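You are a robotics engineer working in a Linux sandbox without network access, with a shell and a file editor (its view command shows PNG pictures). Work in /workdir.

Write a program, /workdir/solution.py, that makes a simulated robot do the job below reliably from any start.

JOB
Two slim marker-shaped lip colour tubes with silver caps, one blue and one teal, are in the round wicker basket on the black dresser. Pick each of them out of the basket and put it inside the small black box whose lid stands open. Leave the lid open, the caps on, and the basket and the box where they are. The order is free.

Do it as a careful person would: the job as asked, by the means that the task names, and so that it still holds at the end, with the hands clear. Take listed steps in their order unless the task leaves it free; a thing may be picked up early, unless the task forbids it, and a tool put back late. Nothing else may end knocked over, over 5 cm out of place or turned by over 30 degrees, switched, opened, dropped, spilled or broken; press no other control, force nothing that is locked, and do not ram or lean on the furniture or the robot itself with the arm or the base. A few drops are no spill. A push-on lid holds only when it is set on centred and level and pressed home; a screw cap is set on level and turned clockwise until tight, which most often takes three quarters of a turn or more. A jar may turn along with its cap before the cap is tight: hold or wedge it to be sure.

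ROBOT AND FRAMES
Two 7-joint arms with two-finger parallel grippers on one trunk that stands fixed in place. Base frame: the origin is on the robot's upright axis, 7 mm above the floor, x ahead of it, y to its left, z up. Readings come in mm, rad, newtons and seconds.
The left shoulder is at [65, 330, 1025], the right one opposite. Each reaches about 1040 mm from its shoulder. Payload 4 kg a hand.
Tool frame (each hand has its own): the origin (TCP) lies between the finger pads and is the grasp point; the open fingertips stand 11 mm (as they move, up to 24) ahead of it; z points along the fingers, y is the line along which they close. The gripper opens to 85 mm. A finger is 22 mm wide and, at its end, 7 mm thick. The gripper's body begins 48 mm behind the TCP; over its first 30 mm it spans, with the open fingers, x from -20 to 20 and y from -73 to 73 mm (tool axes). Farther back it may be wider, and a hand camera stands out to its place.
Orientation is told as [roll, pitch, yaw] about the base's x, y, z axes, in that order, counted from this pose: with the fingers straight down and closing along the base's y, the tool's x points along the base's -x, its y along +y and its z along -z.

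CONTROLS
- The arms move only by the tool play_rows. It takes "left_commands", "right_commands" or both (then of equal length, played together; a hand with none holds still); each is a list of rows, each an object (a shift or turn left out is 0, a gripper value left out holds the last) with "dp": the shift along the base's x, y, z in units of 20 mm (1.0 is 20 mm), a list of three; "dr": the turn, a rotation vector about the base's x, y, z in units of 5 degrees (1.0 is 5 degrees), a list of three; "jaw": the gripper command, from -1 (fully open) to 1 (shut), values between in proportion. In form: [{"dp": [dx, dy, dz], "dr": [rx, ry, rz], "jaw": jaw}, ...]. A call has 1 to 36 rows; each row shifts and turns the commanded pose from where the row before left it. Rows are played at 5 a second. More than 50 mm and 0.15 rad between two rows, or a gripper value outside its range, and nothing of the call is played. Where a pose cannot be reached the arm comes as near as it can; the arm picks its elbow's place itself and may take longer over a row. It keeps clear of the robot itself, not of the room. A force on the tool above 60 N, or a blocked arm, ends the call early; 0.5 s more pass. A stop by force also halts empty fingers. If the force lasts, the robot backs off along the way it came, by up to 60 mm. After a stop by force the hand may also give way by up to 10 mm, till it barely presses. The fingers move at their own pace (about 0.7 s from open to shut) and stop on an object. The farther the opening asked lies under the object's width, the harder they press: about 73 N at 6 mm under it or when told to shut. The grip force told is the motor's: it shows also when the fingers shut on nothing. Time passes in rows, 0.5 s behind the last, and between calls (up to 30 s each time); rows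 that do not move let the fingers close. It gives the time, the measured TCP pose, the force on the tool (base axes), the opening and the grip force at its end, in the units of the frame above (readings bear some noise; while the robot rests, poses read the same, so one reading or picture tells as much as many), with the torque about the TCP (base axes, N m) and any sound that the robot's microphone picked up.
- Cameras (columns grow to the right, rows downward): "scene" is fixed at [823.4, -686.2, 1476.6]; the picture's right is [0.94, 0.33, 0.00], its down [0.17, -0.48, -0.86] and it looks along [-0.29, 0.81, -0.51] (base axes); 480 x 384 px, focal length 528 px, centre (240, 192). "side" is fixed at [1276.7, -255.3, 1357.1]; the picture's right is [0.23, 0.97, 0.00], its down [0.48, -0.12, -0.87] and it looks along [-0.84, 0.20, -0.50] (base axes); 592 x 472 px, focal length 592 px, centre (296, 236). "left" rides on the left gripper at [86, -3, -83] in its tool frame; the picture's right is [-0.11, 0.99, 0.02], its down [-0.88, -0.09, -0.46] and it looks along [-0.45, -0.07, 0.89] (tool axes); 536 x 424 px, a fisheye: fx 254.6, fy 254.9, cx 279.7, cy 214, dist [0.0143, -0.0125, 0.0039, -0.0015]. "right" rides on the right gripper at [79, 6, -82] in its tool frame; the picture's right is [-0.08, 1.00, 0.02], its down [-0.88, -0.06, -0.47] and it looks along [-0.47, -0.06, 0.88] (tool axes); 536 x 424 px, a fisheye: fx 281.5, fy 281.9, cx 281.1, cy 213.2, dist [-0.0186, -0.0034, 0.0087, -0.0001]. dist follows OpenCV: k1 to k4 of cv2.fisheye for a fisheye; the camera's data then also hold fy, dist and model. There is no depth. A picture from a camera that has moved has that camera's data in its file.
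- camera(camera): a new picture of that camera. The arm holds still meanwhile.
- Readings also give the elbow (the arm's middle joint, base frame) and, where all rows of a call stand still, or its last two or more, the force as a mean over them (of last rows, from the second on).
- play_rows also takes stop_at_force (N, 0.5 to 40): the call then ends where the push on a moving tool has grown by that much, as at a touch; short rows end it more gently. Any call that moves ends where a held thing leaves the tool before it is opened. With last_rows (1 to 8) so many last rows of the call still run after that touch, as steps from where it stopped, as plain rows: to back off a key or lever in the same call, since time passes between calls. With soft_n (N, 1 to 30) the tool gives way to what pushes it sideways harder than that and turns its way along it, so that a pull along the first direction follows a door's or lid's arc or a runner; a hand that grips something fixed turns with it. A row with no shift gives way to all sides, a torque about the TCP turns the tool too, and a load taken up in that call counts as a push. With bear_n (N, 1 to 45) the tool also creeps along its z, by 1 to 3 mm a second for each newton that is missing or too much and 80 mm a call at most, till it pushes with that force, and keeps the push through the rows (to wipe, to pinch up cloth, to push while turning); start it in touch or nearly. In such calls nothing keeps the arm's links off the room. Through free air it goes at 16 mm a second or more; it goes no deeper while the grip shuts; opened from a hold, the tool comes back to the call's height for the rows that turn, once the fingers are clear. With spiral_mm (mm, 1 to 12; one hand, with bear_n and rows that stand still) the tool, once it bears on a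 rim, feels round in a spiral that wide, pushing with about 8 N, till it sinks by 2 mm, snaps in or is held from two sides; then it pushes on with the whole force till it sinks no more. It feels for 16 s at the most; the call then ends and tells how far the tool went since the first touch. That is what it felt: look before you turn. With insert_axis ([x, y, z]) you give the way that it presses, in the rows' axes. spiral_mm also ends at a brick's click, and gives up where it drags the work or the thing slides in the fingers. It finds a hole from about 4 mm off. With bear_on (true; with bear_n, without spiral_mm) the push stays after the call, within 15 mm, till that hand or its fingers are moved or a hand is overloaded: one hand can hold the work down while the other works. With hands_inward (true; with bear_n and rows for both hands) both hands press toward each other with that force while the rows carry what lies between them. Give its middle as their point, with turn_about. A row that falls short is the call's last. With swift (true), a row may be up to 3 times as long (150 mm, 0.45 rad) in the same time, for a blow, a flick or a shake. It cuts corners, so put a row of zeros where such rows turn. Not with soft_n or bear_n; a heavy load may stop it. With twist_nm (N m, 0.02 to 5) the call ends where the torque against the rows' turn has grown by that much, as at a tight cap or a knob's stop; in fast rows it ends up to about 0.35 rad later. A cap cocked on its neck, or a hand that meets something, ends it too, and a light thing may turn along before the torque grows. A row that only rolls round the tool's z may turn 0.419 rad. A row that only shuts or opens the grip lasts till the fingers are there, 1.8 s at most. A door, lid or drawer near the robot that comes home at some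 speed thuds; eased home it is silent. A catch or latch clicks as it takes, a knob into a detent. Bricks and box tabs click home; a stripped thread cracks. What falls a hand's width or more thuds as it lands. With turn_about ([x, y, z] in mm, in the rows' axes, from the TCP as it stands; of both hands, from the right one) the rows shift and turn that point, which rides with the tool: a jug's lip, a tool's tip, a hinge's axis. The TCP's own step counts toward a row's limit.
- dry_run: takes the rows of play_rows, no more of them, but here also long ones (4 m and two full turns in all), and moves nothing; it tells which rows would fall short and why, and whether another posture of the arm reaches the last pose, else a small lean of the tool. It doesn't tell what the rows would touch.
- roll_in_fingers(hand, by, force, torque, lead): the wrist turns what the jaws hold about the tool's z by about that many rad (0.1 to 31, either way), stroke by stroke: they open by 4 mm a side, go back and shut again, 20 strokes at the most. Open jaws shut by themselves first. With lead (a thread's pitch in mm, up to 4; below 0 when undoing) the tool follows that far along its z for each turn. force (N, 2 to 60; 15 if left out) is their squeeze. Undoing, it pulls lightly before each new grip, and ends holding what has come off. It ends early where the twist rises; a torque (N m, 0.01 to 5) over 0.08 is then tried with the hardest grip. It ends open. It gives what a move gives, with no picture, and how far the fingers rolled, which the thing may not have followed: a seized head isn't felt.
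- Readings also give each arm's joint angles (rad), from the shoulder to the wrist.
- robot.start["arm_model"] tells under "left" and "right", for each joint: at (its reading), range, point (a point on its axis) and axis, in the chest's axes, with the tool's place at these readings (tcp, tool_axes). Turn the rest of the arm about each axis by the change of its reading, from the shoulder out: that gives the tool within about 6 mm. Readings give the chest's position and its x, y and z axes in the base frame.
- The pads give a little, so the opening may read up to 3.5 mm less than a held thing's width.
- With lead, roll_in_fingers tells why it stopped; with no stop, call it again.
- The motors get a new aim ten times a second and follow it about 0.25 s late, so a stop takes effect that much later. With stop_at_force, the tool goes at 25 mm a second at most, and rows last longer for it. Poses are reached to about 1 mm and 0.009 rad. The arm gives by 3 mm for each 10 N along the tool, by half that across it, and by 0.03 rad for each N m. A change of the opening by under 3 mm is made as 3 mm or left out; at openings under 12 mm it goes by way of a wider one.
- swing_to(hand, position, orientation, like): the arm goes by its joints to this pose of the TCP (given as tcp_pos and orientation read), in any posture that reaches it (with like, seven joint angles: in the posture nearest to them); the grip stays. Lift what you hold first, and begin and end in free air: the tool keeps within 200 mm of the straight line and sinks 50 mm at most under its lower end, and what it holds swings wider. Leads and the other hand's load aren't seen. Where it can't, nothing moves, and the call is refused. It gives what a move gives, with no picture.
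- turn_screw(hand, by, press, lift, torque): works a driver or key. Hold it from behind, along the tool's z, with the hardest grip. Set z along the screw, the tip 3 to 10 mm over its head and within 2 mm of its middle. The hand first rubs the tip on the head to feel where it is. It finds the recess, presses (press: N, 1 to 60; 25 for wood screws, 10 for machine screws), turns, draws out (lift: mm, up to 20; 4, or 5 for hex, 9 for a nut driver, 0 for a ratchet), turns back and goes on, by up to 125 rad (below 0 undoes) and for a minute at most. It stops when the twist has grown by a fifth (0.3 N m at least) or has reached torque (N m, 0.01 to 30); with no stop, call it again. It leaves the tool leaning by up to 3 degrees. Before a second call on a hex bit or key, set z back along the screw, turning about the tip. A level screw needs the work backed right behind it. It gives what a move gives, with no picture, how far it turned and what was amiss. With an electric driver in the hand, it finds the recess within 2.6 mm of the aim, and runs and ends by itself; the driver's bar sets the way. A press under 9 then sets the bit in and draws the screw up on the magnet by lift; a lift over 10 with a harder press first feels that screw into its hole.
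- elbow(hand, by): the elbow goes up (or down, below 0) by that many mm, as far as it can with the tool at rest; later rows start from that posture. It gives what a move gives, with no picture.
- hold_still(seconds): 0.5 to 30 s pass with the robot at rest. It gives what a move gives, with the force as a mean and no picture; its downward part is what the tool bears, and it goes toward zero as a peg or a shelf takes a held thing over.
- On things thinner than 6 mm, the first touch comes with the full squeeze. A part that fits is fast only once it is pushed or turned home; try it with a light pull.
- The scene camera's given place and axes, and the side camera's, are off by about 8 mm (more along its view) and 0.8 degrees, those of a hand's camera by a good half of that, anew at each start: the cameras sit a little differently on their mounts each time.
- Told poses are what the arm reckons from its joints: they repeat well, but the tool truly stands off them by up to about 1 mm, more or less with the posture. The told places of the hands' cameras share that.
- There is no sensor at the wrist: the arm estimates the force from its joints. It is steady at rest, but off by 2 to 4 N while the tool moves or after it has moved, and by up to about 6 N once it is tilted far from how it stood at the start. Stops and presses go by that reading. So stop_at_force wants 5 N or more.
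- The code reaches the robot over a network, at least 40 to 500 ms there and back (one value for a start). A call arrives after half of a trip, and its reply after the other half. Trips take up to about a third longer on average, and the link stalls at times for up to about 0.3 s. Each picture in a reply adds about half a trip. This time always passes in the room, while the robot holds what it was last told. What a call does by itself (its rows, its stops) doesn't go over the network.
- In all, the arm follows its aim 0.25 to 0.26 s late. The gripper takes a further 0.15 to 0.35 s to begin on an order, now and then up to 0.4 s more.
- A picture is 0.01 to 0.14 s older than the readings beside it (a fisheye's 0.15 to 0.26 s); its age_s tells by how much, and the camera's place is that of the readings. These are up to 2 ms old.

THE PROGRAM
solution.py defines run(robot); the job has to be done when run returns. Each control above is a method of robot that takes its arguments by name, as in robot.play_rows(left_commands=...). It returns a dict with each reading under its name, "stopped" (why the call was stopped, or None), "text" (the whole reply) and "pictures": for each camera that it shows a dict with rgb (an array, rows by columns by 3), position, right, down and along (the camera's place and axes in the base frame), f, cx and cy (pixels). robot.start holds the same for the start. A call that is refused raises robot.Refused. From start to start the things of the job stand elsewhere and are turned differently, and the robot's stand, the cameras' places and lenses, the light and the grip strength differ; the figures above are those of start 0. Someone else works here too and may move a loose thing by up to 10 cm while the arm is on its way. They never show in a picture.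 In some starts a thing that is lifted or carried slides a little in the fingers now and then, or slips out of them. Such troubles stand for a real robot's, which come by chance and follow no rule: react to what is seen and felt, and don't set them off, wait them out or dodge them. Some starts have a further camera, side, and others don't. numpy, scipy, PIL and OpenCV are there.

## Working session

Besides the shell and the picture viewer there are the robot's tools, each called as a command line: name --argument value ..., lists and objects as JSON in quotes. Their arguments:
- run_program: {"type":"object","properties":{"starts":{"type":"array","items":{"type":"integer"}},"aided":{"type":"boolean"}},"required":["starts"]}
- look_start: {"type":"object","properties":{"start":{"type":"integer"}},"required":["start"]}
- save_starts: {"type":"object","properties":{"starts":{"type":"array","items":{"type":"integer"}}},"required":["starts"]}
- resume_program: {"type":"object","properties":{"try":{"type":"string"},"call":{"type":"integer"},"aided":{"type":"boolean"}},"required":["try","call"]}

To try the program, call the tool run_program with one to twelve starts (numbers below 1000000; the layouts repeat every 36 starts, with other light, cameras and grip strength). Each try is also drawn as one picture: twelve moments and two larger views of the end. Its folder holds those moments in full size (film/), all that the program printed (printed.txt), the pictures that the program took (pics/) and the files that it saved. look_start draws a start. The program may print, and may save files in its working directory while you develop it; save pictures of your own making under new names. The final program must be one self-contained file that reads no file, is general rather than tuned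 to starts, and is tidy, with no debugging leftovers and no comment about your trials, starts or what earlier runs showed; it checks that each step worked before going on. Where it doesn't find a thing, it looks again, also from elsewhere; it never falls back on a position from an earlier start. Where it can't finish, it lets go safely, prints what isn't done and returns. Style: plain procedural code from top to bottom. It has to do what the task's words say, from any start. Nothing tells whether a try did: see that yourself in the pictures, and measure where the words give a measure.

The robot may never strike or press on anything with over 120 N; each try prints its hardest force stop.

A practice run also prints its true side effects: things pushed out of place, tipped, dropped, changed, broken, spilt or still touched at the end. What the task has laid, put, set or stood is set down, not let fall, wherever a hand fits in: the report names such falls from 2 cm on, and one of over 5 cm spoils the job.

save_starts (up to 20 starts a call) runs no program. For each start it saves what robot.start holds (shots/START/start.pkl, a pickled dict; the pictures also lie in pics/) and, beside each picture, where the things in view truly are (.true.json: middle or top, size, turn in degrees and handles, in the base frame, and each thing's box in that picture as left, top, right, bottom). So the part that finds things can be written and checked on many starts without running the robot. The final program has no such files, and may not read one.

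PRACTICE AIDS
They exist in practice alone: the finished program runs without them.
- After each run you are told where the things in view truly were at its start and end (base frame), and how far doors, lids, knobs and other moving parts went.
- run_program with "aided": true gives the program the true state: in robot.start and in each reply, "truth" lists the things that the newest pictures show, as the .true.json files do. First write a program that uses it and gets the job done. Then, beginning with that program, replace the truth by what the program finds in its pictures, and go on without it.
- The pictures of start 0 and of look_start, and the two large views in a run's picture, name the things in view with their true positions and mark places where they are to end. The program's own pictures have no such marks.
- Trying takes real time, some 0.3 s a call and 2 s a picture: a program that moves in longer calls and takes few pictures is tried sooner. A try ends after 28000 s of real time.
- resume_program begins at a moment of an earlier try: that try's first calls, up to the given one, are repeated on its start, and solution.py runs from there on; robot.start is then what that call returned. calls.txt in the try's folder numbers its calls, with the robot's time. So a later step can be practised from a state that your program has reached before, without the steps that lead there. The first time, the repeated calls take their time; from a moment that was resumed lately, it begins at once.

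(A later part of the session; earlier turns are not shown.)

run_program --starts '[72,78,84,86,90,97,98,100,101,104,105,106]' --aided true

```text
start 72: the program ran to its end; ended at 216 s after 97 calls; force stops 0; side effects: none; picture: runs/007_start72/film.png
truly, at the start (base frame, mm): lip gloss middle [640.0, 149.0, 904.0], turned -40.0 degrees; bangle box top [820.0, 15.0, 867.0], turned -121.0 degrees; lip gloss middle [678.0, 117.0, 904.0], turned -40.0 degrees; pedestal fan head middle [495.0, 369.0, 1170.0], turned to 0.2 degrees (shut 0.0, open -22.0); pedestal fan blades middle [495.0, 375.0, 1171.0], turned to -0.0 degrees (shut 0.0, open 360.0); lip gloss cap middle [640.0, 149.0, 949.0], turned -40.0 degrees; pedestal fan neck middle [482.0, 504.0, 1053.0], turned to 0.0 degrees (shut 0.0, open -75.0); lip gloss cap middle [678.0, 117.0, 949.0], turned -40.0 degrees; wicker basket middle [659.0, 133.0, 911.0], turned -40.0 degrees
truly, at the end (base frame, mm): lip gloss middle [832.0, 34.0, 903.0], turned -45.0 degrees; bangle box top [820.0, 15.0, 867.0], turned -121.0 degrees; lip gloss middle [809.0, -6.0, 903.0], turned -10.0 degrees; lip gloss cap middle [809.0, -6.0, 948.0], turned -10.0 degrees; lip gloss cap middle [832.0, 34.0, 948.0], turned -45.0 degrees; bangle box lid middle [882.0, -22.0, 956.0], turned to 106.5 degrees (shut 0.0, open 110.0); bangle box middle [820.0, 15.0, 891.0], turned -121.0 degrees; talc bottle cap middle [986.0, -4.0, 984.0], turned -47.0 degrees; face wash tube middle [946.0, 58.0, 956.0], turned -5.0 degrees; talc bottle middle [986.0, -4.0, 924.0], turned -47.0 degrees; hair serum bottle cap middle [940.0, 160.0, 1035.0], turned -61.0 degrees; face wash tube cap middle [946.0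, 58.0, 873.0], turned -5.0 degrees; wicker basket middle [659.0, 133.0, 911.0], turned -40.0 degrees; hair serum bottle middle [940.0, 160.0, 950.0], turned -61.0 degrees; make-up pouch middle [826.0, 208.0, 938.0]; body lotion bottle cap middle [1033.0, 87.0, 977.0], turned -44.0 degrees
truly, parts that move: pedestal fan head turns from 0 (shut) to -22 (open) degrees: 0.2 at the start, 0.2 to 0.2 on the way, 0.2 at the end; pedestal fan blades turns from 0 (shut) to 360 (open) degrees: -0 at the start, -0 to -0 on the way, -0 at the end; pedestal fan neck turns from 0 (shut) to -75 (open) degrees: 0 at the start, 0 to 0 on the way, 0 at the end; pedestal fan swing knob slides from 0 (shut) to 12 (open) mm: -0 at the start, -0 to -0 on the way, -0 at the end; bangle box lid turns from 0 (shut) to 110 (open) degrees: 106.3 at the start, 106.3 to 106.5 on the way, 106.5 at the end; body mist pump slides from 0 (shut) to 5 (open) mm: -0 at the start, -0 to -0 on the way, -0 at the end; pedestal fan speed switch slides from 0 (shut) to 60 (open) mm: 0 at the start, 0 to 0 on the way, 0 at the end
Done: both tubes are inside the box.

start 78: the program ran to its end; ended at 194 s after 97 calls; force stops 0; side effects: none; picture: runs/007_start78/film.png
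truly, at the start (base frame, mm): lip gloss middle [682.0, 67.0, 902.0], turned -33.0 degrees; lip gloss middle [724.0, 39.0, 902.0], turned -33.0 degrees; pedestal fan head middle [575.0, 330.0, 1168.0], turned to 0.2 degrees (shut 0.0, open -22.0); pedestal fan blades middle [575.0, 336.0, 1170.0], turned to -0.0 degrees (shut 0.0, open 360.0); lip gloss cap middle [682.0, 67.0, 947.0], turned -33.0 degrees; lip gloss cap middle [724.0, 39.0, 947.0], turned -33.0 degrees; wicker basket middle [703.0, 53.0, 909.0], turned -33.0 degrees; pedestal fan neck middle [582.0, 466.0, 1051.0], turned to 0.0 degrees (shut 0.0, open -75.0); bangle box middle [820.0, -60.0, 889.0], turned -137.0 degrees
truly, at the end (base frame, mm): lip gloss middle [837.0, -45.0, 901.0], turned -37.0 degrees; bangle box top [820.0, -60.0, 865.0], turned -137.0 degrees; lip gloss middle [802.0, -76.0, 901.0], turned -19.0 degrees; lip gloss cap middle [802.0, -76.0, 946.0], turned -19.0 degrees; bangle box lid middle [867.0, -110.0, 957.0], turned to 101.2 degrees (shut 0.0, open 110.0); lip gloss cap middle [837.0, -45.0, 946.0], turned -37.0 degrees; bangle box middle [820.0, -60.0, 889.0], turned -137.0 degrees; face wash tube middle [962.0, -41.0, 954.0], turned -5.0 degrees; talc bottle cap middle [1005.0, -111.0, 982.0], turned -56.0 degrees; wicker basket middle [703.0, 53.0, 909.0], turned -33.0 degrees; talc bottle middle [1005.0, -111.0, 923.0], turned -56.0 degrees; face wash tube cap middle [962.0, -41.0, 872.0], turned -5.0 degrees; hair serum bottle cap middle [1016.0, 52.0, 1033.0], turned -69.0 degrees; make-up pouch middle [891.0, 138.0, 937.0]; body lotion bottle cap middle [1065.0, -29.0, 975.0], turned -52.0 degrees; cold cream jar lid middle [1022.0, -236.0, 914.0], turned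 -44.0 degrees
truly, parts that move: pedestal fan head turns from 0 (shut) to -22 (open) degrees: 0.2 at the start, 0.2 to 0.2 on the way, 0.2 at the end; pedestal fan blades turns from 0 (shut) to 360 (open) degrees: -0 at the start, -0 to -0 on the way, -0 at the end; pedestal fan neck turns from 0 (shut) to -75 (open) degrees: 0 at the start, 0 to 0 on the way, 0 at the end; bangle box lid turns from 0 (shut) to 110 (open) degrees: 101.1 at the start, 101.1 to 101.2 on the way, 101.2 at the end; pedestal fan speed switch slides from 0 (shut) to 60 (open) mm: 0 at the start, 0 to 0 on the way, 0 at the end; body mist pump slides from 0 (shut) to 5 (open) mm: -0 at the start, -0 to -0 on the way, -0 at the end
Done: both tubes are inside the box.

start 84: the program ran to its end; ended at 222 s after 97 calls; force stops 0; side effects: none; picture: runs/007_start84/film.png
truly, at the start (base frame, mm): lip gloss middle [660.0, 26.0, 915.0], turned -31.0 degrees; bangle box top [815.0, -105.0, 878.0], turned -139.0 degrees; lip gloss middle [703.0, 1.0, 915.0], turned -31.0 degrees; pedestal fan head middle [567.0, 267.0, 1181.0], turned to 0.2 degrees (shut 0.0, open -22.0); pedestal fan blades middle [568.0, 273.0, 1182.0], turned to -0.0 degrees (shut 0.0, open 360.0); lip gloss cap middle [660.0, 26.0, 960.0], turned -31.0 degrees; pedestal fan neck middle [577.0, 403.0, 1064.0], turned to 0.0 degrees (shut 0.0, open -75.0); pedestal fan swing knob middle [594.0, 426.0, 1288.0], slid to -0.0 (shut 0.0, open 12.0); lip gloss cap middle [703.0, 1.0, 960.0], turned -31.0 degrees; wicker basket middle [681.0, 13.0, 922.0], turned -31.0 degrees; pedestal fan speed switch middle [549.0, 373.0, 894.0], slid to 0.0 (shut 0.0, open 60.0)
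truly, at the end (base frame, mm): lip gloss middle [834.0, -90.0, 914.0], turned -38.0 degrees; bangle box top [815.0, -105.0, 878.0], turned -139.0 degrees; lip gloss middle [797.0, -123.0, 914.0], turned -26.0 degrees; lip gloss cap middle [797.0, -123.0, 959.0], turned -26.0 degrees; bangle box lid middle [860.0, -157.0, 970.0], turned to 99.4 degrees (shut 0.0, open 110.0); lip gloss cap middle [834.0, -90.0, 959.0], turned -38.0 degrees; bangle box middle [815.0, -105.0, 902.0], turned -139.0 degrees; face wash tube middle [928.0, -97.0, 967.0], turned -44.0 degrees; talc bottle cap middle [990.0, -181.0, 995.0], turned -57.0 degrees; wicker basket middle [681.0, 13.0, 922.0], turned -31.0 degrees; face wash tube cap middle [928.0, -97.0, 884.0], turned -44.0 degrees; talc bottle middle [990.0, -181.0, 935.0], turned -57.0 degrees; hair serum bottle cap middle [999.0, -16.0, 1046.0], turned -38.0 degrees; make-up pouch middle [880.0, 57.0, 949.0]; hair serum bottle middle [999.0, -16.0, 961.0], turned -38.0 degrees; body lotion bottle cap middle [1052.0, -100.0, 988.0], turned -53.0 degrees
truly, parts that move: pedestal fan head turns from 0 (shut) to -22 (open) degrees: 0.2 at the start, 0.2 to 0.2 on the way, 0.2 at the end; pedestal fan blades turns from 0 (shut) to 360 (open) degrees: -0 at the start, -0 to -0 on the way, -0 at the end; pedestal fan neck turns from 0 (shut) to -75 (open) degrees: 0 at the start, 0 to 0 on the way, 0 at the end; pedestal fan swing knob slides from 0 (shut) to 12 (open) mm: -0 at the start, -0 to -0 on the way, -0 at the end; pedestal fan speed switch slides from 0 (shut) to 60 (open) mm: 0 at the start, 0 to 0 on the way, 0 at the end; bangle box lid turns from 0 (shut) to 110 (open) degrees: 99.3 at the start, 99.3 to 99.4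 on the way, 99.4 at the end; body mist pump slides from 0 (shut) to 5 (open) mm: -0 at the start, -0 to -0 on the way, -0 at the end
Done: both tubes are inside the box.

start 86: the program ran to its end; ended at 186 s after 97 calls; force stops 0; side effects: none; picture: runs/007_start86/film.png
truly, at the start (base frame, mm): lip gloss middle [682.0, 126.0, 917.0], turned -48.0 degrees; bangle box top [885.0, -6.0, 880.0], turned -137.0 degrees; lip gloss middle [716.0, 88.0, 917.0], turned -48.0 degrees; pedestal fan head middle [563.0, 349.0, 1183.0], turned to 0.2 degrees (shut 0.0, open -22.0); pedestal fan blades middle [564.0, 355.0, 1185.0], turned to -0.0 degrees (shut 0.0, open 360.0); pedestal fan neck middle [564.0, 485.0, 1066.0], turned to 0.0 degrees (shut 0.0, open -75.0); pedestal fan swing knob middle [579.0, 509.0, 1290.0], slid to -0.0 (shut 0.0, open 12.0); lip gloss cap middle [682.0, 126.0, 962.0], turned -48.0 degrees; pedestal fan speed switch middle [538.0, 454.0, 897.0], slid to 0.0 (shut 0.0, open 60.0)
truly, at the end (base frame, mm): lip gloss middle [902.0, 8.0, 916.0], turned -56.0 degrees; bangle box top [885.0, -6.0, 880.0], turned -137.0 degrees; lip gloss middle [867.0, -23.0, 916.0], turned -26.0 degrees; lip gloss cap middle [867.0, -23.0, 961.0], turned -26.0 degrees; bangle box lid middle [935.0, -60.0, 969.0], turned to 108.1 degrees (shut 0.0, open 110.0); lip gloss cap middle [902.0, 8.0, 961.0], turned -56.0 degrees; talc bottle cap middle [1016.0, -69.0, 997.0], turned -53.0 degrees; bangle box middle [885.0, -6.0, 904.0], turned -137.0 degrees; face wash tube middle [980.0, 40.0, 969.0], turned -14.0 degrees; talc bottle middle [1016.0, -69.0, 938.0], turned -53.0 degrees; hair serum bottle cap middle [1023.0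, 91.0, 1048.0], turned -52.0 degrees; body lotion bottle cap middle [1072.0, 16.0, 990.0], turned -49.0 degrees; face wash tube cap middle [980.0, 40.0, 887.0], turned -14.0 degrees; hair serum bottle middle [1023.0, 91.0, 963.0], turned -52.0 degrees; make-up pouch middle [920.0, 157.0, 952.0]; cold cream jar lid middle [1039.0, -193.0, 929.0], turned -41.0 degrees
truly, parts that move: pedestal fan head turns from 0 (shut) to -22 (open) degrees: 0.2 at the start, 0.2 to 0.2 on the way, 0.2 at the end; pedestal fan blades turns from 0 (shut) to 360 (open) degrees: -0 at the start, -0 to -0 on the way, -0 at the end; pedestal fan neck turns from 0 (shut) to -75 (open) degrees: 0 at the start, 0 to 0 on the way, 0 at the end; pedestal fan swing knob slides from 0 (shut) to 12 (open) mm: -0 at the start, -0 to -0 on the way, -0 at the end; pedestal fan speed switch slides from 0 (shut) to 60 (open) mm: 0 at the start, 0 to 0 on the way, 0 at the end; bangle box lid turns from 0 (shut) to 110 (open) degrees: 108 at the start, 108 to 108.1 on the way, 108.1 at the end; body mist pump slides from 0 (shut) to 5 (open) mm: -0 at the start, -0 to -0 on the way, -0 at the end
Done: both tubes are inside the box.

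start 90: the program ran to its end; ended at 185 s after 97 calls; force stops 0; side effects: none; picture: runs/007_start90/film.png
truly, at the start (base frame, mm): lip gloss middle [607.0, 194.0, 905.0], turned -42.0 degrees; bangle box top [870.0, -29.0, 868.0], turned -101.0 degrees; lip gloss middle [644.0, 161.0, 905.0], turned -42.0 degrees; pedestal fan head middle [477.0, 410.0, 1171.0], turned to 0.2 degrees (shut 0.0, open -22.0); pedestal fan blades middle [477.0, 416.0, 1172.0], turned to -0.0 degrees (shut 0.0, open 360.0); lip gloss cap middle [607.0, 194.0, 949.0], turned -42.0 degrees; lip gloss cap middle [644.0, 161.0, 949.0], turned -42.0 degrees; pedestal fan neck middle [464.0, 545.0, 1053.0], turned to 0.0 degrees (shut 0.0, open -75.0); wicker basket middle [626.0, 177.0, 912.0], turned -42.0 degrees
truly, at the end (base frame, mm): lip gloss middle [875.0, -7.0, 904.0], turned -57.0 degrees; bangle box top [870.0, -29.0, 868.0], turned -101.0 degrees; lip gloss middle [851.0, -50.0, 904.0], turned -42.0 degrees; lip gloss cap middle [851.0, -50.0, 948.0], turned -42.0 degrees; lip gloss cap middle [875.0, -7.0, 948.0], turned -57.0 degrees; bangle box lid middle [936.0, -43.0, 961.0], turned to 97.7 degrees (shut 0.0, open 110.0); bangle box middle [870.0, -29.0, 891.0], turned -101.0 degrees; talc bottle cap middle [970.0, 40.0, 985.0], turned -47.0 degrees; cold cream jar lid middle [1006.0, -81.0, 917.0], turned -35.0 degrees; talc bottle middle [970.0, 40.0, 925.0], turned -47.0 degrees; face wash tube middle [920.0, 114.0, 957.0], turned -43.0 degrees; cold cream jar middle [1006.0, -81.0, 892.0], turned -35.0 degrees; lashes box middle [1004.0, -183.0, 894.0], turned -22.0 degrees; perfume bottle cap middle [1064.0, 27.0, 984.0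], turned -39.0 degrees; perfume bottle cap middle [1095.0, -18.0, 979.0], turned -38.0 degrees; face wash tube cap middle [920.0, 114.0, 874.0], turned -43.0 degrees
truly, parts that move: pedestal fan head turns from 0 (shut) to -22 (open) degrees: 0.2 at the start, 0.2 to 0.2 on the way, 0.2 at the end; pedestal fan blades turns from 0 (shut) to 360 (open) degrees: -0 at the start, -0 to -0 on the way, -0 at the end; pedestal fan neck turns from 0 (shut) to -75 (open) degrees: 0 at the start, 0 to 0 on the way, 0 at the end; pedestal fan swing knob slides from 0 (shut) to 12 (open) mm: -0 at the start, -0 to -0 on the way, -0 at the end; body mist pump slides from 0 (shut) to 5 (open) mm: -0 at the start, -0 to -0 on the way, -0 at the end; bangle box lid turns from 0 (shut) to 110 (open) degrees: 97.6 at the start, 97.6 to 97.7 on the way, 97.7 at the end; pedestal fan speed switch slides from 0 (shut) to 60 (open) mm: 0 at the start, 0 to 0 on the way, 0 at the end
Done: both tubes are inside the box.

start 97: the program ran to its end; ended at 549 s after 219 calls; force stops 0; side effects: none; picture: runs/007_start97/film.png
truly, at the start (base frame, mm): lip gloss middle [676.0, 171.0, 911.0], turned -52.0 degrees; bangle box top [870.0, -98.0, 874.0], turned 130.0 degrees; lip gloss middle [707.0, 132.0, 911.0], turned -52.0 degrees; pedestal fan head middle [539.0, 398.0, 1177.0], turned to 0.2 degrees (shut 0.0, open -22.0); pedestal fan blades middle [539.0, 404.0, 1178.0], turned to -0.0 degrees (shut 0.0, open 360.0); lip gloss cap middle [676.0, 171.0, 956.0], turned -52.0 degrees; pedestal fan neck middle [541.0, 534.0, 1060.0], turned to 0.0 degrees (shut 0.0, open -75.0); pedestal fan speed switch middle [514.0, 503.0, 890.0], slid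 to 0.0 (shut 0.0, open 60.0); lip gloss cap middle [707.0, 132.0, 956.0], turned -52.0 degrees; wicker basket middle [691.0, 151.0, 918.0], turned -52.0 degrees; bangle box lid middle [813.0, -147.0, 961.0], turned to 110.0 degrees (shut 0.0, open 110.0)
truly, at the end (base frame, mm): lip gloss middle [865.0, -72.0, 910.0], turned -108.0 degrees; bangle box top [870.0, -98.0, 874.0], turned 130.0 degrees; lip gloss middle [703.0, 133.0, 884.0], turned 13.0 degrees; bangle box lid middle [813.0, -147.0, 961.0], turned to 110.0 degrees (shut 0.0, open 110.0); lip gloss cap middle [865.0, -72.0, 955.0], turned -108.0 degrees; bangle box middle [870.0, -98.0, 898.0], turned 130.0 degrees; talc bottle cap middle [985.0, -27.0, 991.0], turned -53.0 degrees; cold cream jar lid middle [1006.0, -151.0, 923.0], turned -41.0 degrees; talc bottle middle [985.0, -27.0, 931.0], turned -53.0 degrees; cold cream jar middle [1006.0, -151.0, 898.0], turned -41.0 degrees; lashes box middle [993.0, -253.0, 900.0], turned -28.0 degrees; perfume bottle cap middle [1076.0, -50.0, 990.0], turned -46.0 degrees; face wash tube middle [966.0, 65.0, 963.0], turned -39.0 degrees; perfume bottle cap middle [1103.0, -100.0, 986.0], turned -44.0 degrees; hair spray can cap middle [1115.0, -192.0, 1015.0], turned -47.0 degrees; perfume bottle middle [1076.0, -50.0, 931.0], turned -46.0 degrees
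truly, parts that move: pedestal fan head turns from 0 (shut) to -22 (open) degrees: 0.2 at the start, 0.2 to 0.2 on the way, 0.2 at the end; pedestal fan blades turns from 0 (shut) to 360 (open) degrees: -0 at the start, -0 to -0 on the way, -0 at the end; pedestal fan neck turns from 0 (shut) to -75 (open) degrees: 0 at the start, 0 to 0 on the way, 0 at the end; pedestal fan speed switch slides from 0 (shut) to 60 (open) mm: 0 at the start, 0 to 0 on the way, 0 at the end; bangle box lid turns from 0 (shut) to 110 (open) degrees: 110 at the start, 110 to 110 on the way, 110 at the end; body mist pump slides from 0 (shut) to 5 (open) mm: -0 at the start, -0 to -0 on the way, -0 at the end
the tube slipped out of the fingers
the teal tube is no longer where it was
the teal tube is no longer where it was
the teal tube is no longer where it was
the teal tube is no longer where it was
the teal tube is no longer where it was
the teal tube is no longer where it was
Not done: the teal tube was not seen inside the box.

start 98: the program ran to its end; ended at 230 s after 97 calls; force stops 0; side effects: none; picture: runs/007_start98/film.png
truly, at the start (base frame, mm): lip gloss middle [704.0, 92.0, 921.0], turned -64.0 degrees; bangle box top [894.0, -151.0, 884.0], turned 158.0 degrees; lip gloss middle [726.0, 48.0, 921.0], turned -64.0 degrees; pedestal fan head middle [593.0, 334.0, 1187.0], turned to 0.2 degrees (shut 0.0, open -22.0); pedestal fan blades middle [594.0, 340.0, 1188.0], turned to -0.0 degrees (shut 0.0, open 360.0); lip gloss cap middle [704.0, 92.0, 965.0], turned -64.0 degrees; lip gloss cap middle [726.0, 48.0, 965.0], turned -64.0 degrees
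truly, at the end (base frame, mm): lip gloss middle [877.0, -130.0, 920.0], turned -141.0 degrees; bangle box top [894.0, -151.0, 884.0], turned 158.0 degrees; lip gloss middle [922.0, -147.0, 920.0], turned -111.0 degrees; bangle box lid middle [867.0, -219.0, 973.0], turned to 107.1 degrees (shut 0.0, open 110.0); lip gloss cap middle [877.0, -130.0, 964.0], turned -141.0 degrees; lip gloss cap middle [922.0, -147.0, 964.0], turned -111.0 degrees; bangle box middle [894.0, -151.0, 907.0], turned 158.0 degrees; talc bottle cap middle [1017.0, -114.0, 1001.0], turned -56.0 degrees; cold cream jar lid middle [1032.0, -238.0, 933.0], turned -44.0 degrees; talc bottle middle [1017.0, -114.0, 941.0], turned -56.0 degrees; cold cream jar middle [1032.0, -238.0, 908.0], turned -44.0 degrees; face wash tube middle [1003.0, -20.0, 973.0], turned -42.0 degrees; perfume bottle cap middle [1107.0, -142.0, 1000.0], turned -49.0 degrees; lashes box middle [1013.0, -339.0, 910.0], turned -31.0 degrees; perfume bottle cap middle [1130.0, -192.0, 995.0], turned -47.0 degrees; body lotion bottle cap middle [1078.0, -32.0, 993.0], turned -53.0 degrees
truly, parts that move: pedestal fan head turns from 0 (shut) to -22 (open) degrees: 0.2 at the start, 0.2 to 0.2 on the way, 0.2 at the end; pedestal fan blades turns from 0 (shut) to 360 (open) degrees: -0 at the start, -0 to -0 on the way, -0 at the end; bangle box lid turns from 0 (shut) to 110 (open) degrees: 106.9 at the start, 106.9 to 107.1 on the way, 107.1 at the end; pedestal fan neck turns from 0 (shut) to -75 (open) degrees: 0 at the start, 0 to 0 on the way, 0 at the end; pedestal fan speed switch slides from 0 (shut) to 60 (open) mm: 0 at the start, 0 to 0 on the way, 0 at the end; body mist pump slides from 0 (shut) to 5 (open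) mm: -0 at the start, -0 to -0 on the way, -0 at the end
Done: both tubes are inside the box.

start 100: the program ran to its end; ended at 311 s after 133 calls; force stops 0; side effects: none; picture: runs/007_start100/film.png
truly, at the start (base frame, mm): lip gloss middle [619.0, 135.0, 904.0], turned -38.0 degrees; bangle box top [817.0, -51.0, 867.0], turned 100.0 degrees; lip gloss middle [658.0, 105.0, 904.0], turned -38.0 degrees; pedestal fan head middle [514.0, 367.0, 1170.0], turned to 0.2 degrees (shut 0.0, open -22.0); pedestal fan blades middle [514.0, 373.0, 1172.0], turned to -0.0 degrees (shut 0.0, open 360.0); lip gloss cap middle [619.0, 135.0, 949.0], turned -38.0 degrees; pedestal fan neck middle [515.0, 503.0, 1053.0], turned to 0.0 degrees (shut 0.0, open -75.0); lip gloss cap middle [658.0, 105.0, 949.0], turned -38.0 degrees; wicker basket middle [638.0, 120.0, 911.0], turned -38.0 degrees
truly, at the end (base frame, mm): lip gloss middle [811.0, -30.0, 903.0], turned -21.0 degrees; bangle box top [817.0, -51.0, 867.0], turned 100.0 degrees; lip gloss middle [820.0, -76.0, 903.0], turned -54.0 degrees; bangle box lid middle [751.0, -63.0, 960.0], turned to 98.0 degrees (shut 0.0, open 110.0); lip gloss cap middle [820.0, -76.0, 948.0], turned -54.0 degrees; lip gloss cap middle [811.0, -30.0, 948.0], turned -21.0 degrees; bangle box middle [817.0, -51.0, 891.0], turned 100.0 degrees; talc bottle cap middle [963.0, -56.0, 984.0], turned -53.0 degrees; face wash tube middle [922.0, 21.0, 956.0], turned 1.0 degrees; hair serum bottle cap middle [912.0, 84.0, 1035.0], turned -16.0 degrees; talc bottle middle [963.0, -56.0, 925.0], turned -53.0 degrees; hair serum bottle middle [912.0, 84.0, 950.0], turned -16.0 degrees; cold cream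 jar lid middle [985.0, -179.0, 916.0], turned -41.0 degrees; face wash tube cap middle [922.0, 21.0, 874.0], turned 1.0 degrees; make-up pouch middle [803.0, 132.0, 938.0]; cold cream jar middle [985.0, -179.0, 891.0], turned -41.0 degrees
truly, parts that move: pedestal fan head turns from 0 (shut) to -22 (open) degrees: 0.2 at the start, 0.2 to 0.2 on the way, 0.2 at the end; pedestal fan blades turns from 0 (shut) to 360 (open) degrees: -0 at the start, -0 to -0 on the way, -0 at the end; pedestal fan neck turns from 0 (shut) to -75 (open) degrees: 0 at the start, 0 to 0 on the way, 0 at the end; pedestal fan swing knob slides from 0 (shut) to 12 (open) mm: -0 at the start, -0 to -0 on the way, -0 at the end; bangle box lid turns from 0 (shut) to 110 (open) degrees: 97.9 at the start, 97.9 to 98 on the way, 98 at the end; pedestal fan speed switch slides from 0 (shut) to 60 (open) mm: 0 at the start, 0 to 0 on the way, 0 at the end; body mist pump slides from 0 (shut) to 5 (open) mm: -0 at the start, -0 to -0 on the way, -0 at the end
Done: both tubes are inside the box.

start 101: the program ran to its end; ended at 215 s after 97 calls; force stops 0; side effects: none; picture: runs/007_start101/film.png
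truly, at the start (base frame, mm): lip gloss middle [607.0, -331.0, 908.0], turned -99.0 degrees; bangle box top [605.0, -560.0, 871.0], turned 174.0 degrees; lip gloss middle [599.0, -380.0, 908.0], turned -99.0 degrees; pedestal fan head middle [625.0, -81.0, 1173.0], turned to 0.2 degrees (shut 0.0, open -22.0); pedestal fan blades middle [629.0, -77.0, 1175.0], turned to -0.0 degrees (shut 0.0, open 360.0); lip gloss cap middle [599.0, -380.0, 952.0], turned -99.0 degrees; lip gloss cap middle [607.0, -331.0, 952.0], turned -99.0 degrees; pedestal fan neck middle [709.0, 26.0, 1056.0], turned to 0.0 degrees (shut 0.0, open -75.0); wicker basket middle [603.0, -355.0, 914.0], turned -99.0 degrees; pedestal fan speed switch middle [669.0, 17.0, 887.0], slid to 0.0 (shut 0.0, open 60.0); bangle box lid middle [598.0, -628.0, 962.0], turned to 101.1 degrees (shut 0.0, open 110.0); bangle box middle [605.0, -560.0, 894.0], turned 174.0 degrees
truly, at the end (base frame, mm): lip gloss middle [581.0, -559.0, 907.0], turned -151.0 degrees; bangle box top [605.0, -560.0, 871.0], turned 174.0 degrees; lip gloss middle [629.0, -563.0, 907.0], turned 173.0 degrees; lip gloss cap middle [581.0, -559.0, 951.0], turned -151.0 degrees; bangle box lid middle [598.0, -628.0, 962.0], turned to 101.1 degrees (shut 0.0, open 110.0); lip gloss cap middle [629.0, -563.0, 951.0], turned 173.0 degrees; bangle box middle [605.0, -560.0, 894.0], turned 174.0 degrees; face wash tube middle [728.0, -596.0, 959.0], turned -70.0 degrees; talc bottle cap middle [726.0, -689.0, 988.0], turned -90.0 degrees; talc bottle middle [726.0, -689.0, 928.0], turned -90.0 degrees; make-up pouch middle [747.0, -467.0, 942.0]; face wash tube cap middle [728.0, -596.0, 877.0], turned -70.0 degrees; wicker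 basket middle [603.0, -355.0, 914.0], turned -99.0 degrees; hair serum bottle cap middle [825.0, -581.0, 1038.0], turned -75.0 degrees; cold cream jar lid middle [668.0, -801.0, 920.0], turned -78.0 degrees; body lotion bottle cap middle [823.0, -656.0, 980.0], turned -87.0 degrees
truly, parts that move: pedestal fan head turns from 0 (shut) to -22 (open) degrees: 0.2 at the start, 0.2 to 0.2 on the way, 0.2 at the end; pedestal fan blades turns from 0 (shut) to 360 (open) degrees: -0 at the start, -0 to -0 on the way, -0 at the end; pedestal fan neck turns from 0 (shut) to -75 (open) degrees: 0 at the start, 0 to 0 on the way, 0 at the end; pedestal fan speed switch slides from 0 (shut) to 60 (open) mm: 0 at the start, 0 to 0 on the way, 0 at the end; bangle box lid turns from 0 (shut) to 110 (open) degrees: 101.1 at the start, 101.1 to 101.1 on the way, 101.1 at the end; body mist pump slides from 0 (shut) to 5 (open) mm: -0 at the start, -0 to -0 on the way, -0 at the end
Done: both tubes are inside the box.

start 104: the program ran to its end; ended at 254 s after 124 calls; force stops 0; side effects: none; picture: runs/007_start104/film.png
truly, at the start (base frame, mm): lip gloss middle [713.0, 159.0, 916.0], turned -34.0 degrees; bangle box top [861.0, 19.0, 879.0], turned 154.0 degrees; lip gloss middle [755.0, 131.0, 916.0], turned -34.0 degrees; pedestal fan head middle [562.0, 382.0, 1182.0], turned to 0.2 degrees (shut 0.0, open -22.0); pedestal fan blades middle [563.0, 388.0, 1184.0], turned to -0.0 degrees (shut 0.0, open 360.0); pedestal fan neck middle [556.0, 518.0, 1065.0], turned to 0.0 degrees (shut 0.0, open -75.0); lip gloss cap middle [713.0, 159.0, 961.0], turned -34.0 degrees; pedestal fan swing knob middle [571.0, 543.0, 1289.0],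 slid to -0.0 (shut 0.0, open 12.0)
truly, at the end (base frame, mm): lip gloss middle [874.0, 40.0, 915.0], turned -112.0 degrees; bangle box top [862.0, 23.0, 879.0], turned 145.0 degrees; lip gloss middle [847.0, 53.0, 915.0], turned -71.0 degrees; bangle box lid middle [821.0, -37.0, 968.0], turned to 106.3 degrees (shut 0.0, open 110.0); lip gloss cap middle [874.0, 40.0, 960.0], turned -112.0 degrees; lip gloss cap middle [847.0, 53.0, 960.0], turned -71.0 degrees; bangle box middle [862.0, 23.0, 903.0], turned 145.0 degrees; talc bottle cap middle [1034.0, -15.0, 996.0], turned -50.0 degrees; face wash tube middle [996.0, 68.0, 968.0], turned -52.0 degrees; talc bottle middle [1034.0, -15.0, 937.0], turned -50.0 degrees; wicker basket middle [734.0, 145.0, 923.0], turned -34.0 degrees; hair serum bottle cap middle [1019.0, 149.0, 1047.0], turned -47.0 degrees; face wash tube cap middle [996.0, 68.0, 886.0], turned -52.0 degrees; make-up pouch middle [907.0, 208.0, 950.0]; body lotion bottle cap middle [1086.0, 73.0, 989.0], turned -47.0 degrees; cold cream jar lid middle [1063.0, -137.0, 928.0], turned -38.0 degrees
truly, parts that move: pedestal fan head turns from 0 (shut) to -22 (open) degrees: 0.2 at the start, 0.2 to 0.2 on the way, 0.2 at the end; pedestal fan blades turns from 0 (shut) to 360 (open) degrees: -0 at the start, -0 to -0 on the way, -0 at the end; pedestal fan neck turns from 0 (shut) to -75 (open) degrees: 0 at the start, 0 to 0 on the way, 0 at the end; pedestal fan swing knob slides from 0 (shut) to 12 (open) mm: -0 at the start, -0 to -0 on the way, -0 at the end; bangle box lid turns from 0 (shut) to 110 (open) degrees: 99.8 at the start, 99.8 to 106.3 on the way, 106.3 at the end; body mist pump slides from 0 (shut) to 5 (open) mm: -0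 at the start, -0 to -0 on the way, -0 at the end; pedestal fan speed switch slides from 0 (shut) to 60 (open) mm: 0 at the start, 0 to 0 on the way, 0 at the end
the tube slipped out of the fingers
Done: both tubes are inside the box.

start 105: the program ran to its end; ended at 257 s after 109 calls; force stops 0; side effects: none; picture: runs/007_start105/film.png
truly, at the start (base frame, mm): lip gloss middle [667.0, 26.0, 908.0], turned -41.0 degrees; bangle box top [863.0, -113.0, 871.0], turned 114.0 degrees; lip gloss middle [705.0, -7.0, 908.0], turned -41.0 degrees; pedestal fan head middle [576.0, 275.0, 1174.0], turned to 0.2 degrees (shut 0.0, open -22.0); pedestal fan blades middle [577.0, 280.0, 1176.0], turned to -0.0 degrees (shut 0.0, open 360.0); pedestal fan neck middle [590.0, 410.0, 1057.0], turned to 0.0 degrees (shut 0.0, open -75.0); lip gloss cap middle [667.0, 26.0, 953.0], turned -41.0 degrees; pedestal fan speed switch middle [561.0, 381.0, 888.0], slid to 0.0 (shut 0.0, open 60.0); lip gloss cap middle [705.0, -7.0, 953.0], turned -41.0 degrees; wicker basket middle [686.0, 10.0, 915.0], turned -41.0 degrees
truly, at the end (base frame, mm): lip gloss middle [858.0, -143.0, 907.0], turned -14.0 degrees; bangle box top [863.0, -113.0, 871.0], turned 114.0 degrees; lip gloss middle [854.0, -93.0, 907.0], turned -44.0 degrees; bangle box lid middle [795.0, -144.0, 958.0], turned to 110.0 degrees (shut 0.0, open 110.0); lip gloss cap middle [858.0, -143.0, 952.0], turned -14.0 degrees; lip gloss cap middle [854.0, -93.0, 952.0], turned -44.0 degrees; talc bottle cap middle [984.0, -187.0, 988.0], turned -58.0 degrees; bangle box middle [863.0, -113.0, 895.0], turned 114.0 degrees; talc bottle middle [984.0, -187.0, 929.0], turned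 -58.0 degrees; face wash tube middle [965.0, -94.0, 960.0], turned -30.0 degrees; cold cream jar lid middle [995.0, -312.0, 920.0], turned -46.0 degrees; hair serum bottle cap middle [1018.0, -50.0, 1039.0], turned -34.0 degrees; perfume bottle cap middle [1073.0, -218.0, 987.0], turned -51.0 degrees; body lotion bottle cap middle [1049.0, -108.0, 981.0], turned -55.0 degrees; face wash tube cap middle [965.0, -94.0, 878.0], turned -30.0 degrees; make-up pouch middle [894.0, 14.0, 942.0]
truly, parts that move: pedestal fan head turns from 0 (shut) to -22 (open) degrees: 0.2 at the start, 0.2 to 0.2 on the way, 0.2 at the end; pedestal fan blades turns from 0 (shut) to 360 (open) degrees: -0 at the start, -0 to -0 on the way, -0 at the end; pedestal fan neck turns from 0 (shut) to -75 (open) degrees: 0 at the start, 0 to 0 on the way, 0 at the end; pedestal fan speed switch slides from 0 (shut) to 60 (open) mm: 0 at the start, 0 to 0 on the way, 0 at the end; bangle box lid turns from 0 (shut) to 110 (open) degrees: 110 at the start, 110 to 110 on the way, 110 at the end; body mist pump slides from 0 (shut) to 5 (open) mm: -0 at the start, -0 to -0 on the way, -0 at the end
Done: both tubes are inside the box.

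start 106: the program ran to its end; ended at 206 s after 97 calls; force stops 0; side effects: none; picture: runs/007_start106/film.png
truly, at the start (base frame, mm): lip gloss middle [713.0, 101.0, 908.0], turned -98.0 degrees; bangle box top [720.0, -95.0, 871.0], turned 178.0 degrees; lip gloss middle [706.0, 52.0, 908.0], turned -98.0 degrees; lip gloss cap middle [713.0, 101.0, 952.0], turned -98.0 degrees; lip gloss cap middle [706.0, 52.0, 952.0], turned -98.0 degrees; wicker basket middle [710.0, 77.0, 915.0], turned -98.0 degrees; pedestal fan head middle [761.0, 361.0, 1174.0], turned to 0.2 degrees (shut 0.0, open -22.0); pedestal fan blades middle [765.0, 365.0, 1175.0], turned to -0.0 degrees (shut 0.0, open 360.0); bangle box lid middle [718.0, -168.0, 960.0], turned to 106.9 degrees (shut 0.0, open 110.0); bangle box middle [720.0, -95.0, 894.0], turned 178.0 degrees
truly, at the end (base frame, mm): lip gloss middle [696.0, -95.0, 907.0], turned -149.0 degrees; bangle box top [720.0, -95.0, 871.0], turned 178.0 degrees; lip gloss middle [744.0, -96.0, 907.0], turned -169.0 degrees; bangle box lid middle [718.0, -168.0, 960.0], turned to 107.0 degrees (shut 0.0, open 110.0); lip gloss cap middle [696.0, -95.0, 951.0], turned -149.0 degrees; lip gloss cap middle [744.0, -96.0, 951.0], turned -169.0 degrees; bangle box middle [720.0, -95.0, 894.0], turned 178.0 degrees; talc bottle cap middle [856.0, -248.0, 988.0], turned -91.0 degrees; face wash tube middle [888.0, -139.0, 960.0], turned -128.0 degrees; talc bottle middle [856.0, -248.0, 928.0], turned -91.0 degrees; wicker basket middle [710.0, 77.0, 915.0], turned -98.0 degrees; hair serum bottle cap middle [964.0, -138.0, 1039.0], turned -88.0 degrees; face wash tube cap middle [888.0, -139.0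, 877.0], turned -128.0 degrees; cold cream jar lid middle [798.0, -360.0, 920.0], turned -79.0 degrees; body lotion bottle cap middle [953.0, -216.0, 980.0], turned -88.0 degrees; make-up pouch middle [901.0, -1.0, 942.0]
truly, parts that move: pedestal fan head turns from 0 (shut) to -22 (open) degrees: 0.2 at the start, 0.2 to 0.2 on the way, 0.2 at the end; pedestal fan blades turns from 0 (shut) to 360 (open) degrees: -0 at the start, -0 to -0 on the way, -0 at the end; bangle box lid turns from 0 (shut) to 110 (open) degrees: 106.9 at the start, 106.9 to 107 on the way, 107 at the end; body mist pump slides from 0 (shut) to 5 (open) mm: -0 at the start, -0 to -0 on the way, -0 at the end
Done: both tubes are inside the box.
```

```bash
cd /workdir && python3 rep.py 007 | cut -c1-520; cat > lg.sh <<'E'
#!/bin/bash
# lg.sh RUN from to : compact log
awk -v a=$2 -v b=$3 '{ if ($1+0>0) n=$1+0; if (n>=a && n<=b) print }' runs/$1/log.txt | grep -v hold_still | sed -E 's/ q\[[^]]*\]//; s/e box\[[^]]*\]t(None|0)//g; s/asket\[[^]]*\]t0//; s/(measure_scene|set_down|find_tubes|inspect_box|view_box|view_basket|look_at)\///g; s/play_rows //; s/right //; s/\/photograph//; s/ +/ /g' | cut -c1-200
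E
chmod +x lg.sh; ./lg.sh 007_start104 72 124
```

```text
72(0) box[ 0.5 -2. 1.1 1. ] 0.71 tube[ 0.7 -1.9 -3. ] 1.18  | ok
78(6) box[-0.6 -1.4 1.5 0.5] 0.76 tube[-0.6 -1.6 1.2] 1.12  | ok
84(12) box[ 0.7 -2.3 -0.1 0.7] 0.67 tube[-0.6 -0.9 -2.3] 1.18  | ok
86(14) box[-0.7 -1.3 1. 0.4] 0.75 tube[ 1. -0.6 -1.4] 1.41 SLIDE 30:[35. -7. 28.]t0  | ok
90(18) box[-0.2 0.9 -2.5 0.5] 0.71 tube[-0.8 1.8 -4.2] 1.08  | ok
97(25) BASKETMOVED[(691.0, 151.0, 918.0), (691.0, 152.0, 918.0)] TUBE@18[-2.04 -7.03 14.38] tilt56/90 nofollow@19 TUBE@23[ 1.36 -26.51 26.95] tilt13/90 nofollow@24 TUBE@28[ 0.28 -28.11 30.65] tilt12/90 box_seems_moved@35 box_seems_moved@39 TUBE@48[ 1.37 -28.93 27.34] tilt12/90 nofollow@49 TUBE@53[ 0.12 -28.08 31.27] tilt12/90 nofollow@54 TUBE@58[ -1.04 -23.24 31.6 ] tilt15/90 nofollow@59 TUBE@63[ 0.15 -27.97 31.25] tilt12/90 nofollow@64 box[-0.9 -2.3 1.5 0.9] 0.63 tube[ -2. -28.9 31.6] 1.30 left the tool |  no long
98(26) box[-1.2 -3.1 1.2 1.1] 0.66 tube[ 1. -1.8 -3.8] 1.65  | ok
100(28) box[-1.4 -2.2 1.6 1.5] 0.68 tube[ 0.7 -1.1 -2.9] 1.21 REFUSED swing_to | ok
101(29) box[-0.8 -1.4 -0.2 -0.7] 0.65 tube[ 0.6 -0.9 -3.1] 1.03  | ok
104(32) BOXMOVED[(861.0, 19.0, 879.0), (862.0, 23.0, 879.0)] remeasure_box@16 box[-1.2 -7.3 1.8 9.3] 0.51 tube[ 0.9 -1.4 -2.3] 1.80 SLIDE 15:[-3. -1. 0.]t17 16:[-3. -1. 0.]t17 17:[-3. -1. 1.]t18 18:[-3. -1. 0.]t6 19:[-3. -0. 1.]t3 20:[-3. -0. 1.]t0 39:[18. 7. 22.]t0 left the tool | the tube slipped out of the fingers; ok
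105(33) noblue@21 noblue@35 box[-1. -1.7 0.2 0.9] 0.73 tube[ 0.9 0.7 -2.7] 1.43  | ok
106(34) box[-0.7 -1.4 0.4 1.9] 0.67 tube[ 0.8 -0.4 -3.2] 1.25  | ok
72 160s swing_to pick/travel [708.6 96.1 1071.5]<az36 t54> o84.8 g0.0 F[0.60 -0.10 2.00] 
74 163s pick/set_opening [708.6 96.4 1071.8]<az36 t54> o39.7 g0.1 F[0.60 0.00 2.10] 
75 165s pick/move/glide [708.7 96.5 1013.1]<az36 t54> o39.7 g0.0 F[0.00 -0.30 1.60] 
76 PIC#25 pick gloss[874 40 915]t0 gloss[755 131 916]t0 
 = follow_tube teal [-0.08 -0.05 -0.04] (0.0s)
77 168s pick/move/glide [744.6 121.7 980.5]<az36 t54> o39.7 g0.0 F[-0.30 -0.80 1.50] 
78 PIC#26 pick gloss[874 40 915]t0 gloss[755 131 916]t0 
 = follow_tube teal [0.10 0.69 0.13] (0.0s)
79 170s pick/set_opening [744.4 121.8 980.4]<az36 t54> o17.3 g16.3 F[-1.50 -0.50 1.90] 
80 PIC#27 pick gloss[874 40 915]t0 gloss[755 130 916]t0 
 = best_place [4.7 0 [833.3 53.1 981.9] <az-12 t54>] (0.0s)
81 172s carry_to/move/glide [744.3 122.0 1099.5]<az36 t54> o13.4 g0.1 F[-0.20 -0.70 2.20] stopped in row 7 (hand): the held thing left the tool; the commanded pose is now the
82 174s rise/set_opening [744.1 121.9 1099.4]<az35 t54> o85.1 g0.1 F[-0.50 -0.50 1.80] 
83 178s swing_to travel [771.5 22.0 1081.8]<az-1 t42> o85.1 g0.1 F[-0.30 0.30 0.50] 
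85 PIC#28 photograph gloss[874 40 915]t0 gloss[752 131 916]t0 
86 185s swing_to travel [824.9 -39.9 1081.4]<az59 t45> o85.1 g0.0 F[-1.00 0.30 1.10] 
88 PIC#29 photograph gloss[874 40 915]t0 gloss[752 131 916]t0 
 = fit_box {pose=[861.8 20.4 876.8 144.8] lid=104.0 score=0.71 lids=[1.09 0.37] red=0.33} (0.2s)
 = fit_tube blue {foot=[873.9 38.6 879.8] axis=[0.00 0.00 1.00] score=1.99} (1.8s)
89 191s swing_to travel [713.9 3.1 1082.4]<az83 t55> o85.1 g0.1 F[-0.50 0.40 2.20] 
91 PIC#30 photograph gloss[874 40 915]t0 gloss[752 131 916]t0 
92 202s swing_to travel [604.1 112.5 1081.8]<az13 t55> o85.1 g0.1 F[-0.60 1.10 2.70] 
94 PIC#31 photograph gloss[874 40 915]t0 gloss[752 131 916]t0 
 = fit_basket [734.8 140.8 876.8] (0.0s)
 = fit_tube teal {foot=[752.9 129.9 878.3] axis=[0.00 0.00 1.00] score=2.05} (1.2s)
 = best_place [7.0 24 [835.4 53.2 982.7] <az-12 t51>] (0.4s)
 = plan_grasp teal [{foot=[-71.9 0.00 73.0] axis=[0.78 0.00 -0.63] slant=51.0 cost=1.56} [743.0 124.2 980.2] <az30 t51>] (0.6s)
95 210s swing_to pick/travel [706.2 102.7 1071.4]<az30 t51> o85.1 g0.0 F[-1.70 0.20 2.30] 
97 213s pick/set_opening [705.9 102.9 1071.8]<az30 t51> o40.3 g0.1 F[-1.70 0.30 2.30] 
98 214s pick/move/glide [706.1 102.8 1015.1]<az30 t51> o40.3 g0.0 F[-0.70 -0.20 0.60] 
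99 PIC#32 pick gloss[874 40 915]t0 gloss[752 131 916]t0 
 = follow_tube teal [-0.46 0.29 -0.11] (0.0s)
100 218s pick/move/glide [742.8 124.2 980.0]<az30 t51> o40.3 g0.0 F[-1.40 -1.10 1.30] 
101 PIC#33 pick gloss[874 40 915]t0 gloss[752 131 916]t0 
 = follow_tube teal [0.23 -0.00 0.04] (0.0s)
102 220s pick/set_opening [743.2 124.1 980.5]<az30 t51> o17.9 g27.1 F[-1.10 0.60 2.90] 
103 PIC#34 pick gloss[874 40 915]t0 gloss[752 131 916]t1 
 = best_place [5.5 0 [836.2 53.0 983.0] <az-12 t51>] (0.0s)
104 222s carry_to/move/glide [742.5 124.0 1101.0]<az30 t51> o17.9 g26.6 F[-1.60 0.30 0.70] 
105 PIC#35 photograph gloss[874 40 915]t0 gloss[752 130 1037]t1 
106 225s remeasure_box/carry_to/move/glide [778.0 110.6 1102.6]<az19 t39> o17.9 g26.9 F[-0.50 -0.30 -0.20] 
107 PIC#36 remeasure_box gloss[874 40 915]t0 gloss[775 112 1037]t12 
 = fit_box {pose=[862.1 20.5 876.8 145.4] lid=105.0 score=0.89 lids=[1.31 0.49] red=0.32} (0.1s)
 = remeasure_box False (6.4s)
108 227s carry_to/move/glide [831.5 51.0 1101.6]<az-11 t54> o17.9 g26.5 F[-1.20 1.10 1.00] 
109 PIC#37 photograph gloss[874 40 915]t0 gloss[845 51 1037]t3 
 = box_seems_moved False (0.0s)
110 229s carry_to/move/glide [835.1 52.5 1055.9]<az-12 t52> o17.9 g27.0 F[-1.40 0.90 -0.40] 
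111 PIC#38 photograph gloss[874 40 915]t0 gloss[846 51 991]t1 
 = box_seems_moved False (0.0s)
112 233s lower/glide [836.1 52.9 995.9]<az-12 t51> o17.9 g26.1 F[-1.10 -0.20 0.40] 
113 236s lower/glide [836.4 53.4 979.8]<az-12 t51> o17.9 g26.8 F[-0.90 0.30 4.7] 
114 PIC#39 photograph gloss[874 40 915]t0 gloss[847 52 915]t1 
115 237s set_opening [836.3 53.5 976.6]<az-12 t51> o28.8 g0.0 F[-1.40 0.50 1.20] 
116 239s rise/glide [835.6 53.1 1021.3]<az-12 t51> o28.8 g0.1 F[-2.50 -0.20 -0.70] 
117 241s rise/glide [836.5 53.1 1082.2]<az-11 t53> o28.8 g0.1 F[-1.40 0.60 0.30] 
118 242s rise/set_opening [836.4 53.2 1081.9]<az-11 t53> o85.1 g0.0 F[-1.40 0.50 0.30] 
119 245s swing_to travel [771.7 22.9 1081.9]<az-1 t43> o85.1 g0.1 F[-0.80 -1.30 0.00] 
121 PIC#40 photograph gloss[874 40 915]t0 gloss[847 53 915]t0 
122 252s swing_to travel [825.6 -39.7 1082.5]<az59 t45> o85.1 g0.0 F[-0.50 0.60 1.80] 
124 PIC#41 photograph gloss[874 40 915]t0 gloss[847 53 915]t0 
 = fit_box {pose=[860.8 19.7 876.8 145.9] lid=104.0 score=0.51 lids=[1.11 0.37] red=0.14} (0.2s)
 = fit_tube blue {foot=[873.9 38.9 879.3] axis=[0.00 0.00 1.00] score=2.02} (1.7s)
 = fit_tube teal {foot=[847.7 51.5 879.3] axis=[0.00 0.00 1.00] score=2.05} (1.2s)
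```

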